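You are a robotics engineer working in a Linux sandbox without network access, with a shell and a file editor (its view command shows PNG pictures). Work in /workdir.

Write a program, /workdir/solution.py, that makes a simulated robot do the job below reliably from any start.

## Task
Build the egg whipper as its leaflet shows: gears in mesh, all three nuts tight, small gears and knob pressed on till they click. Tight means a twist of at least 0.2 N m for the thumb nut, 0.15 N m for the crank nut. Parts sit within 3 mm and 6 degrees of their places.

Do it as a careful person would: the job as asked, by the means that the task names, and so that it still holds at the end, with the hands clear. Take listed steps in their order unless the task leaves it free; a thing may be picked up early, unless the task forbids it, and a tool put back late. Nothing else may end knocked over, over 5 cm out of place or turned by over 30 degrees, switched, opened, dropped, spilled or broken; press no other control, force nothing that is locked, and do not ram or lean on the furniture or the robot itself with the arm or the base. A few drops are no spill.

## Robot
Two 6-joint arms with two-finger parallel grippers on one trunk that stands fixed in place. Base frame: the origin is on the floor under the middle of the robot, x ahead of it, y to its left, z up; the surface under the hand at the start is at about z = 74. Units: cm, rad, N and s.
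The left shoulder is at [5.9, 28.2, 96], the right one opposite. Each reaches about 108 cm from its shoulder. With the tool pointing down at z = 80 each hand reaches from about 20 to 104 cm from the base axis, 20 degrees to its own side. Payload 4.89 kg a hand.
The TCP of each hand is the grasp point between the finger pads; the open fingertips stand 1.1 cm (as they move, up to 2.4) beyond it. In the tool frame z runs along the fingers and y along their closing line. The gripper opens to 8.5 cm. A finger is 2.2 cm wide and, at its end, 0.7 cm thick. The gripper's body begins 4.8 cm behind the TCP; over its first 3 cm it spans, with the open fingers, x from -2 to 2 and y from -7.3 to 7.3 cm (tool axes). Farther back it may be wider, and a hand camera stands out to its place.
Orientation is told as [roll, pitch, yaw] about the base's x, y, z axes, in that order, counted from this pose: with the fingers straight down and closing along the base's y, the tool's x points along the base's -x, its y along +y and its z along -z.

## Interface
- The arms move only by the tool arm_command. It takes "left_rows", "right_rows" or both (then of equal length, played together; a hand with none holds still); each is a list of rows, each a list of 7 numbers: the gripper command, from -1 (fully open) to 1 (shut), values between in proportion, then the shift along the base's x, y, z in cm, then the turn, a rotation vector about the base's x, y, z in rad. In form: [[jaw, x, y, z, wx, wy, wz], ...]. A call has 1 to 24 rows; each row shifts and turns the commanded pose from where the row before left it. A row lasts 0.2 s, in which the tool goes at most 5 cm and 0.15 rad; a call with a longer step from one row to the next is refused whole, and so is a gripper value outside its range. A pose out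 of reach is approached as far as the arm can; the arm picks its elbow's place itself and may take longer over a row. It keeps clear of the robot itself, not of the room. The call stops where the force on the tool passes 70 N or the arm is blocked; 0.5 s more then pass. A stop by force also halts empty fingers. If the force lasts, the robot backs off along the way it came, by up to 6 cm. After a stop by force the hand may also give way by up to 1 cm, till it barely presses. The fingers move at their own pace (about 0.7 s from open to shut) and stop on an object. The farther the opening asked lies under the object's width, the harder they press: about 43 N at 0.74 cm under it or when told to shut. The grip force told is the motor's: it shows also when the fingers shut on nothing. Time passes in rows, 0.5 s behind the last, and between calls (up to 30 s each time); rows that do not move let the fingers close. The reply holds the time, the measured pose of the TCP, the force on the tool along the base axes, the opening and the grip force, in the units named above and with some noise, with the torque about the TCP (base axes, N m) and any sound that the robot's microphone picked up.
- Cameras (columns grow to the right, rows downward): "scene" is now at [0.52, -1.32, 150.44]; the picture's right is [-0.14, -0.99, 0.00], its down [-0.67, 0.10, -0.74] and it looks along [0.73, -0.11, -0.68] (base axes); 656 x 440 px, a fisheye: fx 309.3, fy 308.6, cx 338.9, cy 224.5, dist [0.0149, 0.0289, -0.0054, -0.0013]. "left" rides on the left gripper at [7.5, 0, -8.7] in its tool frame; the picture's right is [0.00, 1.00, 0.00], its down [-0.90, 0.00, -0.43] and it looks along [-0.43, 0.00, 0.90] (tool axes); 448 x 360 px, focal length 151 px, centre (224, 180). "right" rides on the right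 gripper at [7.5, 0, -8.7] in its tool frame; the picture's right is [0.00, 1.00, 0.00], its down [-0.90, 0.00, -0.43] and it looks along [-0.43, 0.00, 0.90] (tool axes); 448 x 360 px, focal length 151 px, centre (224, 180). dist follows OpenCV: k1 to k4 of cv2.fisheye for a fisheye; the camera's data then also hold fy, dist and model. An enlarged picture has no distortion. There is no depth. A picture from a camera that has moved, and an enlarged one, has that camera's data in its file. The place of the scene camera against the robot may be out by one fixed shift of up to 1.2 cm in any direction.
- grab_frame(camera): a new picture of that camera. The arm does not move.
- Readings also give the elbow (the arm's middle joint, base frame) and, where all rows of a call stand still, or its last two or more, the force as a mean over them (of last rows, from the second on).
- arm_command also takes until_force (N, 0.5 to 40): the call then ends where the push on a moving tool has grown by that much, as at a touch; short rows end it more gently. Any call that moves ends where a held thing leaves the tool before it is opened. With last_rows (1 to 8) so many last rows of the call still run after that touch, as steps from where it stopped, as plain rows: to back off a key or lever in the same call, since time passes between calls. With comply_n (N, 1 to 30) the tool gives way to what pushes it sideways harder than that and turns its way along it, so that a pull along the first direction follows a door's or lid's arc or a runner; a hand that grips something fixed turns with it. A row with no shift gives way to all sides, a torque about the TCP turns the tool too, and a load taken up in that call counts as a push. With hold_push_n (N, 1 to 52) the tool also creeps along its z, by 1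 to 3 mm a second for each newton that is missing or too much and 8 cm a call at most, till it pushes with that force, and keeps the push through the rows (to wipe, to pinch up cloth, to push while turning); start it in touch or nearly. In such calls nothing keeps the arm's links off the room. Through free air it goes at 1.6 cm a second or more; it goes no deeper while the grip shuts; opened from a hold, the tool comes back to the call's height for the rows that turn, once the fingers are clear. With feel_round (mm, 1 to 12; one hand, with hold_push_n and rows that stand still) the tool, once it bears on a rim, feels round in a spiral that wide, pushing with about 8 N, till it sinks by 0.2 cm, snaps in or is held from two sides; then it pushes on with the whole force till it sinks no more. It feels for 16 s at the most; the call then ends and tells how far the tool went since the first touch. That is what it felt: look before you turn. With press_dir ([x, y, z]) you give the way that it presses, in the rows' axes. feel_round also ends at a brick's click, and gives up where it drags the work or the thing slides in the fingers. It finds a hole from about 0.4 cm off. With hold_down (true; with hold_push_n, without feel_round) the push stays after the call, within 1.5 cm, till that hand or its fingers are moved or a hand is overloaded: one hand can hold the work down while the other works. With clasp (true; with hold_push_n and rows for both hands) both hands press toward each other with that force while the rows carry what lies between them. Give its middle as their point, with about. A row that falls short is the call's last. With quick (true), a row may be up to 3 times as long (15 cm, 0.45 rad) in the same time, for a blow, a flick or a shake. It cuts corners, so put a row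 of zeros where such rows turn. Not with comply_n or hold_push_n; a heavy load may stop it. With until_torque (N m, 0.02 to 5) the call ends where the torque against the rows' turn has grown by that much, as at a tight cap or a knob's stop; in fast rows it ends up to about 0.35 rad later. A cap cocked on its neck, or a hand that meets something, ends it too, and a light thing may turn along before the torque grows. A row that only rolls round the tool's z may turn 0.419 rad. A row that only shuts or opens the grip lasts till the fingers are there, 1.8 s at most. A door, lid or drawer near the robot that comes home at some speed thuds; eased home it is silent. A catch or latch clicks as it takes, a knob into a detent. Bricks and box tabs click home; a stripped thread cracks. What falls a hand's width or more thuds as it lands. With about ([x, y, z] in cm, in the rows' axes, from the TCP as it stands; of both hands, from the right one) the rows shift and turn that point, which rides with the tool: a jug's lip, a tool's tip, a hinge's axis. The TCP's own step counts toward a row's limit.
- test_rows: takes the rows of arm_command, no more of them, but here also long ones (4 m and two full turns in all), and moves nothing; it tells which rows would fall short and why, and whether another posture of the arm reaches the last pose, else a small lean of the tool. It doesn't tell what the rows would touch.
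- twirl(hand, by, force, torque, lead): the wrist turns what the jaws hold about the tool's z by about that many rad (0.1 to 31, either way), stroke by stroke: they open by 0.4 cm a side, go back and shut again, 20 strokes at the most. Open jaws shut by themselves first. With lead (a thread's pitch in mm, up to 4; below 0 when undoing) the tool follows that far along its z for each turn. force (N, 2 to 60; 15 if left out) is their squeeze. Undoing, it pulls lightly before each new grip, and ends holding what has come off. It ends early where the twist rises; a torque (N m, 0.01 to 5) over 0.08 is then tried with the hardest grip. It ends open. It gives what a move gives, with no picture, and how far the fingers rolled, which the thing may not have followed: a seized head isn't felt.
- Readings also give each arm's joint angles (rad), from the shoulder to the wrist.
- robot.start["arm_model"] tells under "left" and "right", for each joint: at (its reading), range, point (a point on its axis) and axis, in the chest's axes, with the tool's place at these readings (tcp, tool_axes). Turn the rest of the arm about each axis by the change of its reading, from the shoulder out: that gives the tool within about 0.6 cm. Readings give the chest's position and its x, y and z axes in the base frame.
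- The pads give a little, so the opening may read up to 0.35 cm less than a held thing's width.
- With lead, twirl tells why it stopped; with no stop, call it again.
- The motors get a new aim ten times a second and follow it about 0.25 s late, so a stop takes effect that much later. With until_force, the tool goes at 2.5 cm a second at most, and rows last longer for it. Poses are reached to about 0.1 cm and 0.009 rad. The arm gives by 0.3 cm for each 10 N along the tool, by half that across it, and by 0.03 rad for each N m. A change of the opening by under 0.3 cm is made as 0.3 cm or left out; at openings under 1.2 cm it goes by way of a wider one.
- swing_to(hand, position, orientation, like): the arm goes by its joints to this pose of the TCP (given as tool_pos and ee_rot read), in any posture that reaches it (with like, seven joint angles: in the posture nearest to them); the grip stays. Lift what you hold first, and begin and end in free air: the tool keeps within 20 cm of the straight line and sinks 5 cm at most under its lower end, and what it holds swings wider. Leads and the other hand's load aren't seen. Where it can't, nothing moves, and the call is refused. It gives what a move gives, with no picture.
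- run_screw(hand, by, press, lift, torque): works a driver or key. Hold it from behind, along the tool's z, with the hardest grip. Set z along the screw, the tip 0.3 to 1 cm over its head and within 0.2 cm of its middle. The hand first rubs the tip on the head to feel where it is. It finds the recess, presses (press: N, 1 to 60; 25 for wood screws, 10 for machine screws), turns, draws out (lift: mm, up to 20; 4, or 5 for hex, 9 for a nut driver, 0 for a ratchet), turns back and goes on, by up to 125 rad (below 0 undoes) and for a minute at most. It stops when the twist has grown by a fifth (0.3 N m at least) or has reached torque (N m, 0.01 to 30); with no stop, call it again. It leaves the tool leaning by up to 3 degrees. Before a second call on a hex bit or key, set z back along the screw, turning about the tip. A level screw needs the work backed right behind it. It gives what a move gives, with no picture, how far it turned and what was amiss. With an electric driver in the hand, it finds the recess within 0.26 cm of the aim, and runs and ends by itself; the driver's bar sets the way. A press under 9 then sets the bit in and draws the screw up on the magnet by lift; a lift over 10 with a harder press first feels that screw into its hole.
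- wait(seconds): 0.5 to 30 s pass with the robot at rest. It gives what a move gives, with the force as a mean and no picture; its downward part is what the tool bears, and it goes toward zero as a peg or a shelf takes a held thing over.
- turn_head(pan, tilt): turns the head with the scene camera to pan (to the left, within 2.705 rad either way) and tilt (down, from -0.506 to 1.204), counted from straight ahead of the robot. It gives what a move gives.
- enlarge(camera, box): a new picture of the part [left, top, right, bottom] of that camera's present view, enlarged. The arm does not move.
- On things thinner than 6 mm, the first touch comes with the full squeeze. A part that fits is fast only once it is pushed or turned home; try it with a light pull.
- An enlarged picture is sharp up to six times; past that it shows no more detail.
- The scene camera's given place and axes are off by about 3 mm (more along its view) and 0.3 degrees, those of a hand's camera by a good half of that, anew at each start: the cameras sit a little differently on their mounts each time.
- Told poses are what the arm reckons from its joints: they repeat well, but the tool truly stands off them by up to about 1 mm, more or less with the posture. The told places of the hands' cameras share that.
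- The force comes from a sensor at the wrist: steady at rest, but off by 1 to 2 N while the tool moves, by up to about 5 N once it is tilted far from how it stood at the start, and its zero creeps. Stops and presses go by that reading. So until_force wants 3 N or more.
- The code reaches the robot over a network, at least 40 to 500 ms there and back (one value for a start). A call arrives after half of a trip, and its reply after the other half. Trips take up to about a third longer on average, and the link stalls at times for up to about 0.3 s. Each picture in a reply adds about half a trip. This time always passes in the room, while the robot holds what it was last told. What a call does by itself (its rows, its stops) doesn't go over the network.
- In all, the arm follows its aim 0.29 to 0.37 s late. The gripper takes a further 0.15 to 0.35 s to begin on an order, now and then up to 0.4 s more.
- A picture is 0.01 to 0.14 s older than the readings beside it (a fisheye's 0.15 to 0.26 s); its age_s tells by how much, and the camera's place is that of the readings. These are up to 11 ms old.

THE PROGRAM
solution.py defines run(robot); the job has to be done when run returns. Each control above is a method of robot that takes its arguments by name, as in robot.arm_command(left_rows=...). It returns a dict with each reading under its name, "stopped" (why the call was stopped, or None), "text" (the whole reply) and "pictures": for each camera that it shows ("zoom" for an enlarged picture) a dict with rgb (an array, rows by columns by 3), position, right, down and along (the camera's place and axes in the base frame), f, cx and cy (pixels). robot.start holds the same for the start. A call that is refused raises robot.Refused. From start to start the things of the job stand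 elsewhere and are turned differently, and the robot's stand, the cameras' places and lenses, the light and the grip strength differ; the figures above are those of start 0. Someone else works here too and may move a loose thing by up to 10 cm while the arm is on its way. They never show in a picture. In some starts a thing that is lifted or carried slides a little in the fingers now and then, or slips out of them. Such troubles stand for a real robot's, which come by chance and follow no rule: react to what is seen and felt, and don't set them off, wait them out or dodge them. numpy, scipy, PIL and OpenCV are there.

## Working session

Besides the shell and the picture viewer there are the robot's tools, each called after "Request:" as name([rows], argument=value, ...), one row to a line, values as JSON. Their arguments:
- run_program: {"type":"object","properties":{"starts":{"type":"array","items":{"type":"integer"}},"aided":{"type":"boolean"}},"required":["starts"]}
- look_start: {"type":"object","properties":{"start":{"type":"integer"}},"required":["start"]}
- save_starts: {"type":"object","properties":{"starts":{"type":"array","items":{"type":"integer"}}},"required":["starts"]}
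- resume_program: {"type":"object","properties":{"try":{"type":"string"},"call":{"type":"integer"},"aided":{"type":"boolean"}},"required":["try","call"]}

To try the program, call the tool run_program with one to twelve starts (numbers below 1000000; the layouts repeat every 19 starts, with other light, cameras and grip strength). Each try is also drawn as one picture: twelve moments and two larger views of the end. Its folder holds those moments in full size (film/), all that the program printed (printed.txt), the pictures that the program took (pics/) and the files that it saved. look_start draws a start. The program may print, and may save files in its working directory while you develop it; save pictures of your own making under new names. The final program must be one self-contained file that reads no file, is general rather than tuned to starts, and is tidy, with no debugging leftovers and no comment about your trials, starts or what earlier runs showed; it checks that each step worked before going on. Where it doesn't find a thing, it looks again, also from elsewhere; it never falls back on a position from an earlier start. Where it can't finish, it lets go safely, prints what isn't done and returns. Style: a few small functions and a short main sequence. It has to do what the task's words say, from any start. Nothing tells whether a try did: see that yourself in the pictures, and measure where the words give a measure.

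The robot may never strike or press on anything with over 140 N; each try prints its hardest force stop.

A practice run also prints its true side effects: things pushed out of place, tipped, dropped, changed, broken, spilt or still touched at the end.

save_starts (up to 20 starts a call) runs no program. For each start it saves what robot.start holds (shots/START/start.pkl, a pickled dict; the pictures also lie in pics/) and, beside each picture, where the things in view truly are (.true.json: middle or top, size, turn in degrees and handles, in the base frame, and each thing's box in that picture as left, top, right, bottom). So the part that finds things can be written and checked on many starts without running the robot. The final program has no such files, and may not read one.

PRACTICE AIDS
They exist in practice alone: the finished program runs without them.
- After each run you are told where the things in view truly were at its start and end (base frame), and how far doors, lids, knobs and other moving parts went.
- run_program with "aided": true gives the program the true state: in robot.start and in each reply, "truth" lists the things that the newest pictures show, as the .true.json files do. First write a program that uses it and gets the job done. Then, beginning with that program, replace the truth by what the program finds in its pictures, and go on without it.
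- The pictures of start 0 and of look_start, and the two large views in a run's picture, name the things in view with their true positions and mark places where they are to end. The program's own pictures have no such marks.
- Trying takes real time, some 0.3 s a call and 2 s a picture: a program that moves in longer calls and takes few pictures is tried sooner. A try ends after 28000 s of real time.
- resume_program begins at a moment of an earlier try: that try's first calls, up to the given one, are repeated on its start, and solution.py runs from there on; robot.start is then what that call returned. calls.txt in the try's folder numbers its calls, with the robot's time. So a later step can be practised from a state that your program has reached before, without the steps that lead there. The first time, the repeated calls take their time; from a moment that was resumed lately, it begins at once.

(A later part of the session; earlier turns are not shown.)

```bash
cd /workdir && ls src tools runs | head -100
```

```text
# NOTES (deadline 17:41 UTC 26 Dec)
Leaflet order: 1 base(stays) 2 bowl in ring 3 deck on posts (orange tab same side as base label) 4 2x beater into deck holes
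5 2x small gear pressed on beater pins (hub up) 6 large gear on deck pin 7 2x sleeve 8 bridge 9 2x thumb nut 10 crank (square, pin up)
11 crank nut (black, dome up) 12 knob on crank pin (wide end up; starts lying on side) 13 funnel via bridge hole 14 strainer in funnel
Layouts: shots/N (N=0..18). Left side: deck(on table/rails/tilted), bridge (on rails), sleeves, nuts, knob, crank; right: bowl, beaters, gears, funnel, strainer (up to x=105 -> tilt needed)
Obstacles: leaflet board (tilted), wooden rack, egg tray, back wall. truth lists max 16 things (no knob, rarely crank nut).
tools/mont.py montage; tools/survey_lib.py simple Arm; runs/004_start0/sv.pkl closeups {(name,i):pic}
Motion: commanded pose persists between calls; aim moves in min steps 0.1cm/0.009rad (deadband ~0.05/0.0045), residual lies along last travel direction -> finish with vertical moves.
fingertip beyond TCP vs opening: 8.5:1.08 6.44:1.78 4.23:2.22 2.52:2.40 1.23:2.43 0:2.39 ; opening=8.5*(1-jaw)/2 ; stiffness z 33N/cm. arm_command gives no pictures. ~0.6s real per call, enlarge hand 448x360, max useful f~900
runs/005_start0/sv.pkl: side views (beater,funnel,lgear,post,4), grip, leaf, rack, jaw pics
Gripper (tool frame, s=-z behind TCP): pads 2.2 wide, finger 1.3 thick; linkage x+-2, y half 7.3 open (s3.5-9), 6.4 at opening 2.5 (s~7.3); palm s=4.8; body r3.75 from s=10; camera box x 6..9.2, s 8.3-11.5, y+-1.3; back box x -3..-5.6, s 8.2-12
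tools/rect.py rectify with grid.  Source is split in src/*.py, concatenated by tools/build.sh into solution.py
## measured geometry (cm). W frame: x along posts, label/tab at -y
base: slab 10.5x7.2 (half) r3 top z1.2; ring ro6.02 ri~5.55 z~1.85; posts x=+-8.2 shoulder r.8 z9.2, post r.4 top z14.4 r.3 (thread from 13.2); label half 3x.6 y-7.8 z.66
deck: half 9.7x6.6 r3, thick~.5; post holes r.455; beater holes (+-2.1,-2) r1.54; funnel hole (3.5,3) r.85; pin (-3.55,3.41) h1.6 r.5 top r.32; tab half 3x.27 y-6.13 h2.0
bridge: half 9.7x2.87 r1.2 centre y1.865 thick .8 (on rails z1.4); post holes r.5; shaft hole r.925; funnel hole r.85
sleeve r.9 (top .85) hole .455 h2.7; nut r1.4(top1.35) hole .42 h1.5; cnut 12-gon r1.25 h1.6 top r.8 (cyl to 1.1)
sgear body r1.62 z1.0, hub r.87 z1.6, hole .42, 12 teeth tip 2.38; lgear body r3.03 z1.6, hub r1.1 z2.2, 20 teeth tip 3.78 (teeth at 0 deg = square face normal), shaft r.8 to z7 (top r.68), square half .45 to 7.9, thread r.3 to 9.07 (top r.22)
crank: square hole half .49 at origin, bar x -1..6.45 half w .98 thick 1, pin x5.55 r.4 top z2.45 r.27. leaflet crank direction ~195deg in W
knob: r1.15 z0..1.6, r1.3 at 2.4, 1.15 at 3.1, top 3.35; hole at z=0 end. beater: collar r1.78 z6.5-7.3, boss r1.48, pin r.39 top 8.5, whisk r1.25 (in rack +0.8)
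funnel rim r2.71/2.45 z5.5-6.6, stem r.7 to z4.2 (in rack +2.8); strainer rim r2.71/2.45 h1.8; bowl rim r6.25-6.32 z7.55
leaflet 42x30 board, top edge z~100.5, 14.5 behind foot; wall ~20 behind leaflet foot; rack top 20.3x5 z81.3 holes -5.85(r1.68),0(r1.68),+6.3(r1.02), feet 8.2x1.6 at +-9.15; eggs r2.2 top~81
runs:
002_start1
003_start0
004_start0
005_start0
006_start19
006_start20
006_start21
006_start22
006_start23
006_start24
006_start25
006_start26
006_start27
006_start28
007_start29
007_start30
007_start31
007_start32
007_start33
007_start34
007_start35
007_start36
007_start37
008_start0
009_start0
010_start0
011_start0
012_start0
013_start0
014_start0
015_start0
016_start0
017_start0
018_start0

src:
00_head.py
10_geometry.py
20_parts.py
30_vision.py
40_arm.py
50_bench.py
60_hands.py

tools:
build.sh
calL.npy
calR.npy
dev.py
ed.py
load.py
m1.py
m2.py
m3.py
m4.py
meas.py
meas2.py
meas3.py
meas4.py
meas_core.py
mont.py
rect.py
s1.py
s2.py
s3.py
survey_lib.py
t1.py
t2.py
t3.py
t4.py
t5.py
t6.py
t7.py
t8.py
vv.py
```

```bash
cd /workdir && cat src/00_head.py src/10_geometry.py src/20_parts.py
```

```text
"""Build the egg whipper as its leaflet shows.

The parts are found in the head camera's picture. A hand camera then measures each part, first
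where it lies and again in the fingers, and measures the place where it is to go. Every seat,
click and twist is checked before the next step. Lengths are in cm, poses are 4 x 4 matrices.
"""
import itertools
from dataclasses import dataclass, field

import cv2
import numpy as np
from numpy import array, pi
from numpy.linalg import inv, norm
from scipy.spatial.transform import Rotation

TABLE = 74.0
UP = array([0.0, 0.0, 1.0])


class Trouble(Exception):
    """A step did not work."""
# ---------------------------------------------------------------- geometry

def unit(v):
    return v / (norm(v, axis=-1, keepdims=True) + 1e-9)


def wrap(angle, period=2 * pi):
    return (angle + period / 2) % period - period / 2


def pose(place=(0, 0, 0), turn=(0, 0, 0)):
    """One pose or many, from places and rotation vectors."""
    place, turn = np.broadcast_arrays(array(place, float), array(turn, float))
    out = np.zeros(place.shape[:-1] + (4, 4))
    out[..., :3, :3] = Rotation.from_rotvec(turn.reshape(-1, 3).copy()).as_matrix().reshape(place.shape + (3,))
    out[..., :3, 3], out[..., 3, 3] = place, 1
    return out


def spin(yaw):
    return pose(turn=np.multiply.outer(yaw, UP))


def shift(x=0, y=0, z=0):
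    return pose((x, y, z))


def turned(frame, vectors):
    return vectors @ np.swapaxes(frame[..., :3, :3], -1, -2)


def moved(frame, points):
    return turned(frame, points) + frame[..., None, :3, 3]


def turn_of(frame):
    return Rotation.from_matrix(frame[..., :3, :3]).as_rotvec()


def yaw_of(frame):
    return np.arctan2(frame[..., 1, 0] - frame[..., 0, 1], frame[..., 0, 0] + frame[..., 1, 1])


def nudged(frame, change):
    """The pose shifted by change[:3] and turned about its own origin by change[3:]."""
    out = pose(turn=change[..., 3:]) @ frame
    out[..., :3, 3] = frame[:3, 3] + change[..., :3]
    return out


def grid(*axes):
    return np.stack(np.meshgrid(*axes, indexing="ij"), -1).reshape(-1, len(axes))


def block(half_x, half_y, bottom, top, x=0.0, y=0.0, corner=0.0):
    """An upright box with rounded corners."""
    return [x, y, half_x, half_y, corner, bottom, top]


def drum(radius, bottom, top, x=0.0, y=0.0):
    return block(radius, radius, bottom, top, x, y, radius)


def distance(points, blocks):
    """Signed distance from points to the nearest of the blocks."""
    x, y, half_x, half_y, corner, bottom, top = array(blocks, "f4").T
    points = points.astype("f4")
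    dx = abs(points[..., :1] - x) - half_x + corner
    dy = abs(points[..., 1:2] - y) - half_y + corner
    flat = np.hypot(dx.clip(0), dy.clip(0)) + np.maximum(dx, dy).clip(max=0) - corner
    tall = np.maximum(bottom - points[..., 2:], points[..., 2:] - top)
    return (np.hypot(flat.clip(0), tall.clip(0)) + np.maximum(flat, tall).clip(max=0)).min(-1)


# An edge is a row: point (3), direction (3), the side from which it shows (3), and, for the
# outline of a round flank, how far it stands off the point as seen from the camera (1).

def ring(radius, z, x=0.0, y=0.0, side=0, count=36, lid=0):
    angle = np.arange(count) * 2 * pi / count
    out = np.c_[np.cos(angle), np.sin(angle), 0 * angle]
    return np.c_[radius * out + [x, y, z], np.cross(UP, out), side * out + lid * UP, 0 * angle]


def line(start, end, count, side=0):
    start, end = array(start, float), array(end, float)
    along, share = unit(end - start), (np.arange(count)[:, None] + 0.5) / count
    return np.c_[start + share * (end - start), np.tile([*along, *(side * np.cross(along, UP)), 0], (count, 1))]


def flank(radius, bottom, top_radius, top, x=0.0, y=0.0, count=5):
    axis = line((x, y, bottom), (x, y, top), count)[:, :9]
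    radii = np.linspace(radius, top_radius, 2 * count + 1)[1::2]
    return np.r_[np.c_[axis, radii], np.c_[axis, -radii]]


def frame_edges(half_x, half_y, z, x=0.0, y=0.0, corner=0.0, side=0, counts=(12, 8)):
    """The outline of a rounded rectangle."""
    rows = []
    for quarter in range(4):
        a, b = (half_y, half_x) if quarter % 2 else (half_x, half_y)
        piece = [line((corner - a, -b, z), (a - corner, -b, z), counts[quarter % 2], side)]
        if corner:
            piece.append(ring(corner, z, a - corner, b - corner, side, 16)[1:4])
        rows.append(placed(shift(x, y) @ spin(quarter * pi / 2), np.vstack(piece)))
    return np.vstack(rows)


def teeth(count, root, tip, z):
    tooth = np.r_[line((root, -0.2, z), (tip - 0.3, -0.19, z), 2), line((root, 0.2, z), (tip - 0.3, 0.19, z), 2),
                  line((tip, -0.1, z), (tip, 0.1, z), 1)]
    return np.vstack(placed(spin(np.arange(count) * 2 * pi / count), tooth))


def placed(frame, edges):
    stand_off = np.broadcast_to(edges[:, 9:], frame.shape[:-2] + (len(edges), 1))
    return np.concatenate([moved(frame, edges[:, :3]), turned(frame, edges[:, 3:6]),
                           turned(frame, edges[:, 6:9]), stand_off], -1)
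# ---------------------------------------------------------------- the parts

@dataclass
class Grip:
    """How the fingers take a thing, in its own frame."""
    point: tuple                 # the middle between the pads
    width: float
    below: float                 # how far the fingertips reach below that point
    yaws: tuple = tuple(np.arange(24) * pi / 12)
    pitches: tuple = (0, -0.2, 0.2, -0.35, 0.35, -0.5, 0.5)
    lean: float = 0.0            # the slope of the faces that the pads lie on


@dataclass(eq=False)
class Kind:
    """What a sort of thing looks like, in its own frame: z up, the origin in its underside."""
    name: str
    blocks: list                 # its solid body
    edges: list
    spots: dict                  # colour name: points that show this colour
    period: float = 0.0          # the turn about z that brings it back to itself; 0 if round
    rests: list = field(default_factory=lambda: [shift()])
    lean: float = 0.0            # how far it may lean where it lies
    step: float = 0.0            # how finely the table is searched for it; by its size if 0

    def __post_init__(self):
        self.edges = np.vstack(self.edges)
        self.spots = {colour: np.vstack(rows)[:, :3] for colour, rows in self.spots.items()}
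        self.height = max(b[6] for b in self.blocks)
        self.radius = max(np.hypot(abs(b[0]) + b[2] - b[4], abs(b[1]) + b[3] - b[4]) + b[4] for b in self.blocks)
        self.step = self.step or np.clip(self.radius / 10, 0.3, 2.0)
        self.middle = next(iter(self.spots.values())).mean(0)
        self.span = norm(self.edges[:, :3] - self.middle, axis=1).max()


POSTS = [(-8.2, 0.0), (8.2, 0.0)]
BEATER_HOLES = [(-2.1, -2.0), (2.1, -2.0)]
SHAFT, FUNNEL_HOLE, CRANK_PIN = (-3.55, 3.41), (3.5, 3.0), (5.55, 0.0)

BASE = Kind(
    "base",
    [block(10.5, 7.2, 0, 1.6, corner=3), *(drum(0.8, 1.6, 9.2, *at) for at in POSTS),
     *(drum(0.4, 9.2, 14.4, *at) for at in POSTS)],
    [frame_edges(10.52, 7.22, 1.32, corner=3), ring(6.06, 2.28), ring(5.79, 2.28),
     frame_edges(3, 0.6, 1.38, y=-7.82, counts=(8, 2))[:10],
     *(rows for at in POSTS for rows in (ring(0.3, 14.4, *at, count=20), ring(0.4, 14.3, *at, count=20), ring(0.8, 9.2, *at, count=16),
                                         flank(0.4, 9.6, 0.4, 12.8, *at), flank(0.8, 3, 0.8, 9, *at)))],
    {"red": [frame_edges(9.7, 6.5, 1.6, corner=3, counts=(3, 1))[::2], ring(3, 1.6, count=4)],
     "orange": [line((-3, -8.0, 1.38), (3, -8.0, 1.38), 4)]}, 2 * pi)
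BOWL = Kind(
    "bowl", [drum(5.5, 0, 0.2), *(drum(0.7, 0, 7.5, *at) for at in ring(5.7, 0, count=20)[:, :2])],
    [ring(6.31, 7.66, count=60), ring(6.17, 7.66, count=60), ring(5.43, 0.35, count=30)],
    {"glass": [ring(3.5, 0.3, count=8), ring(6.18, 7.55, count=12)]})
DECK = Kind(
    "deck",
    [block(9.7, 6.6, 0, 0.5, corner=3), block(3, 0.27, 0.5, 2.5, y=-6.13), drum(0.45, 0.5, 2.1, *SHAFT)],
    [frame_edges(9.7, 6.6, 0.5, corner=3), ring(0.85, 0.5, *FUNNEL_HOLE, count=20),
     frame_edges(3, 0.27, 2.5, y=-6.13, counts=(6, 1)), *(ring(0.455, 0.5, *at, count=16) for at in POSTS),
     *(ring(1.54, 0.5, *at, count=24) for at in BEATER_HOLES)],
    {"white": [frame_edges(8.9, 5.2, 0.5, corner=2, counts=(3, 2))[::2], ring(0.8, 0.5, y=2, count=2)],
     "orange": [line((-3, -6.13, 2.3), (3, -6.13, 2.3), 3)]}, 2 * pi,
    [shift(z=0.7)], lean=0.1)
BRIDGE = Kind(
    "bridge", [block(9.7, 2.87, 0, 0.8, y=1.865, corner=1.2)],
    [frame_edges(9.7, 2.87, 0.8, y=1.865, corner=1.2, counts=(16, 5)), ring(0.925, 0.8, *SHAFT, count=24),
     ring(0.85, 0.8, *FUNNEL_HOLE, count=24), *(ring(0.5, 0.8, *at, count=20) for at in POSTS)],
    {"slate": [frame_edges(9.0, 2.2, 0.8, y=1.865, counts=(5, 1))]}, 2 * pi, [shift(z=1.0)], lean=0.05)
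BEATER = Kind(
    "beater", [drum(1.2, 0, 5.9), drum(1.48, 5.9, 6.5), drum(1.78, 6.5, 7.3), drum(0.39, 7.3, 8.5)],
    [ring(1.78, 7.3, count=48), ring(1.78, 6.5, side=1), ring(0.29, 8.55, count=12), flank(0.39, 7.4, 0.39, 8.3, count=3)],
    {"ivory": [ring(1.2, 7.3, count=8)]}, rests=[shift(), shift(z=0.8)])
SMALL_GEAR = Kind(
    "small gear", [drum(2.3, 0, 0.5), drum(1.62, 0, 1.0), drum(0.87, 1.0, 1.6)],
    [ring(0.87, 1.6), ring(0.42, 1.6, count=24), teeth(12, 1.75, 2.38, 0.6)],
    {"blue": [ring(1.3, 1.0, count=8)]}, pi / 6)
LARGE_GEAR = Kind(
    "large gear", [drum(3.7, 0, 0.8), drum(3.03, 0, 1.6), drum(1.1, 1.6, 2.2), drum(0.8, 2.2, 7.0),
                   drum(0.5, 7.0, 7.9), drum(0.3, 7.9, 9.07)],
    [ring(3.02, 1.7, count=40), ring(0.7, 7.04, count=20), flank(0.8, 2.5, 0.8, 6.8, count=8),
     ring(0.2, 9.08, count=16), teeth(20, 3.15, 3.78, 1.0)],
    {"orange": [ring(2.2, 1.6, count=10)]}, pi / 10)
SLEEVE = Kind(
    "sleeve", [drum(0.88, 0, 2.7)],
    [ring(0.88, 2.7), ring(0.45, 2.7, count=24), flank(0.9, 0.2, 0.9, 2.5), ring(0.88, 0, side=1, count=20)],
    {"grey": [ring(0.66, 2.7, count=4), line((0, 0, 0.2), (0, 0, 1.6), 3)]})
THUMB_NUT = Kind(
    "thumb nut", [drum(1.37, 0.45, 1.5), drum(0.9, 0, 0.45)],
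    [ring(1.36, 1.5), ring(0.42, 1.5, count=24), ring(1.37, 0.48, side=1, count=24)],
    {"brass": [ring(0.9, 1.5, count=6)], "dark": [ring(0.1, 1.4, count=2)]})
CRANK = Kind(
    "crank", [block(3.72, 0.98, 0, 1.0, x=2.72), drum(0.4, 1.0, 2.45, *CRANK_PIN)],
    [frame_edges(3.72, 0.98, 1.0, x=2.72, counts=(12, 5)), frame_edges(0.49, 0.49, 1.0, counts=(5, 5)),
     ring(0.27, 2.45, *CRANK_PIN, count=16), flank(0.4, 1.1, 0.4, 2.3, *CRANK_PIN, count=3)],
    {"silver": [line((0.8, 0, 1), (5, 0, 1), 5)]}, 2 * pi)
CRANK_NUT = Kind(
    "crank nut", [drum(1.21, 0.44, 1.16), drum(0.8, 0, 1.56)],
    [ring(1.21, 1.16, side=-1), ring(1.22, 0.44, side=1), flank(1.22, 0.5, 1.22, 1.1, count=2), ring(0.8, 1.56, count=16)],
    {"black": [ring(0.7, 1.2, count=6)]})
KNOB = Kind(
    "knob", [drum(1.15, 0, 3.3)],
    [flank(1.15, 0.1, 1.15, 1.5), flank(1.17, 1.7, 1.3, 2.4, count=3), flank(1.3, 2.4, 1.15, 3.1, count=3),
     ring(1.15, 0.03, side=1, lid=-1, count=24), ring(1.16, 1.6, side=1, count=16),
     ring(1.12, 3.15, side=1, lid=1, count=24), ring(0.42, 0, lid=-1, count=12)],
    {"brown": [line((0, 0, 0.2), (0, 0, 3.2), 5)], "bare": [placed(pose((1, 0, 1.7), (0, pi / 2, 0)), ring(3.3, 0, count=8))]},
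    rests=[pose((-1.7, 0, 1.15), (0, pi / 2 - 0.06, 0))],
    step=0.4)
FUNNEL = Kind(
    "funnel", [drum(0.7, 0, 4.4), drum(1.6, 4.9, 5.5), drum(2.68, 5.6, 6.68)],
    [ring(2.7, 6.68, count=48), ring(2.43, 6.68, count=48), ring(2.66, 5.6, side=1), flank(0.7, 0.1, 0.7, 3.0)],
    {"green": [ring(1.7, 6.3, count=8)]}, rests=[shift(), shift(z=2.8)])
STRAINER = Kind(
    "strainer", [drum(2.69, 0.9, 1.83), drum(2.2, 0, 0.9)],
    [ring(2.71, 1.83, count=48), ring(2.43, 1.83, count=48), ring(2.68, 0.89, side=1)],
    {"yellow": [ring(2.57, 1.8, count=8), ring(0.6, 1.0, count=3)]})

LEAFLET = Kind(
    "leaflet", [block(7.9 - 0.6 * step, 21, 0, 2.2 * step + 1.3, x=7.7 + 0.6 * step) for step in range(12)],
    [line((0, -21, 0.2), (0, 21, 0.2), 16), line((14.5, -21, 26.5), (14.5, 21, 26.5), 16),
     *(line((0, y, 0.2), (14.5, y, 26.5), 12) for y in (-21, 21))],
    {"paper": [*(line((1, y, 2), (14, y, 25.6), 4) for y in (-19.5, 0, 19.5)), line((0.5, -20, 1), (0.5, 20, 1), 6)],
     "wood": [line((-1.2, -20, 0), (-1.2, 20, 0), 8)]}, 2 * pi)
RACK = Kind(
    "rack", [block(10.15, 2.5, 6.3, 7.3), *(block(0.6, 2.2, 0, 6.3, x) for x in (-9.15, 9.15)),
             *(block(0.8, 4.1, 0, 0.9, x) for x in (-9.15, 9.15))],
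    [frame_edges(10.15, 2.5, 7.3, counts=(10, 4)), ring(1.68, 7.3, -5.85, count=12), ring(1.68, 7.3, count=12),
     ring(1.02, 7.3, 6.3, count=10), *(frame_edges(0.8, 4.1, 0.6, x, counts=(1, 3)) for x in (-9.15, 9.15))],
    {"wood": [frame_edges(9.5, 2.1, 7.3, counts=(3, 1))],
     "brown": [line((x, -2, 0.5), (x, -2, 4), 3) for x in (-9.15, 9.15)]
     + [line((x, 2, 0.5), (x, 2, 4), 3) for x in (-9.15, 9.15)]}, 2 * pi, step=0.7)
EGGS = list(itertools.product((-5.9, 0, 5.9), (-2.93, 2.93)))
EGG_TRAY = Kind(
    "egg tray", [block(9.6, 6.4, 0, 2.6), block(8.2, 5.2, 2.6, 7.0, corner=2.2)],
    [rows for at in EGGS for rows in (flank(1.8, 3.4, 2.2, 4.4, *at, count=2), flank(2.2, 4.4, 1.8, 5.8, *at, count=2),
                                      ring(2.0, 5.3, *at, side=-1, count=10))],
    {"paper": [ring(1.2, 5.0, *at, count=3) for at in EGGS]}, pi)

WOOD = (0.22, -0.29)
# Lowest and highest brightness, red over green and blue over green: logarithms, taken against the table.
COLOURS = {
    "red": [(-0.7, 0.2, 0.1), (0.1, 0.8, 0.3)], "orange": [(-0.6, 0.12, -0.55), (0.15, 0.5, 0.03)],
    "yellow": [(-0.9, -0.2, -1.1), (0.4, 0.15, -0.25)], "green": [(-1.2, -0.75, -0.35), (-0.3, -0.42, -0.05)],
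    "blue": [(-0.9, -0.7, 0.48), (0.0, -0.33, 0.8)], "brown": [(-0.9, 0.04, -0.3), (-0.15, 0.22, -0.04)],
    "white": [(0.2, -0.25, 0.18), (0.7, -0.14, 0.3)], "silver": [(-0.2, -0.25, 0.2), (0.7, -0.13, 0.34)],
    "grey": [(-0.7, -0.25, 0.19), (0.2, -0.12, 0.32)], "slate": [(-0.85, -0.24, 0.2), (-0.3, -0.13, 0.33)],
    "black": [(-1.7, -0.24, 0.2), (-0.5, -0.13, 0.33)], "glass": [(-0.1, -0.22, 0.1), (0.5, -0.08, 0.28)],
    "ivory": [(-0.3, -0.25, 0.16), (0.7, -0.12, 0.3)],
    "bare": [(-0.15, -0.04, -0.05), (0.2, 0.04, 0.06)],
    "brass": [(-0.9, -0.22, -1.1), (0.6, 0.15, 0.15)], "dark": [(-3.0, -0.4, -1.2), (-0.6, 0.5, 0.4)],
    "paper": [(-0.6, -0.22, 0.15), (0.5, -0.08, 0.3)], "wood": [(-0.8, -0.05, -0.1), (0.3, 0.1, 0.08)]}

PLATES = [BRIDGE, DECK, BASE]
FURNITURE = [LEAFLET, RACK, EGG_TRAY]
PARTS = [BASE, BOWL, DECK, BRIDGE, LARGE_GEAR, BEATER, BEATER, SMALL_GEAR, SMALL_GEAR, FUNNEL, STRAINER, CRANK,
         THUMB_NUT, THUMB_NUT, SLEEVE, SLEEVE, CRANK_NUT, KNOB]

ACROSS = (0, pi)
GRIPS = {
    BOWL: Grip((0, 6.0, 6.6), 0.3, 1.0, pitches=(0,), lean=-0.09),
    DECK: Grip((0, -6.13, 1.7), 0.54, 0.9, ACROSS, (0,)),
    BEATER: Grip((0, 0, 7.0), 3.56, 0.38),
    SMALL_GEAR: Grip((0, 0, 1.4), 1.74, 0.3, pitches=(0, -0.2, 0.2, -0.3, 0.3)),
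    LARGE_GEAR: Grip((0, 0, 5.8), 1.6, 1.2),
    SLEEVE: Grip((0, 0, 2.3), 1.8, 0.7),
    BRIDGE: Grip((1.0, 1.865, 0.5), 5.74, 0.45, ACROSS, (0,)),
    THUMB_NUT: Grip((0, 0, 1.0), 2.76, 0.6),
    CRANK: Grip((2.4, 0, 0.7), 1.96, 0.5, ACROSS),
    CRANK_NUT: Grip((0, 0, 0.85), 2.44, 0.6),
    KNOB: Grip((0, 0, 2.3), 2.6, 1.0, pitches=(0, -0.55, 0.55, -0.8, 0.8, -1.0, 1.0)),
    FUNNEL: Grip((0, 0, 6.3), 5.4, 0.7),
    STRAINER: Grip((0, 0, 1.5), 5.4, 0.52)}

SEARCH_ORDER = [BASE, DECK, BRIDGE, LARGE_GEAR, SMALL_GEAR, SMALL_GEAR, FUNNEL, BOWL, EGG_TRAY, BEATER, BEATER, LEAFLET,
                STRAINER, CRANK, THUMB_NUT, THUMB_NUT, SLEEVE, SLEEVE, CRANK_NUT, RACK, KNOB]
LEAST_SCORE = {LARGE_GEAR: 0.2, BEATER: 0.6, CRANK: 0.5, THUMB_NUT: 0.6, SLEEVE: 0.5, CRANK_NUT: 0.55, RACK: 0.2}
```

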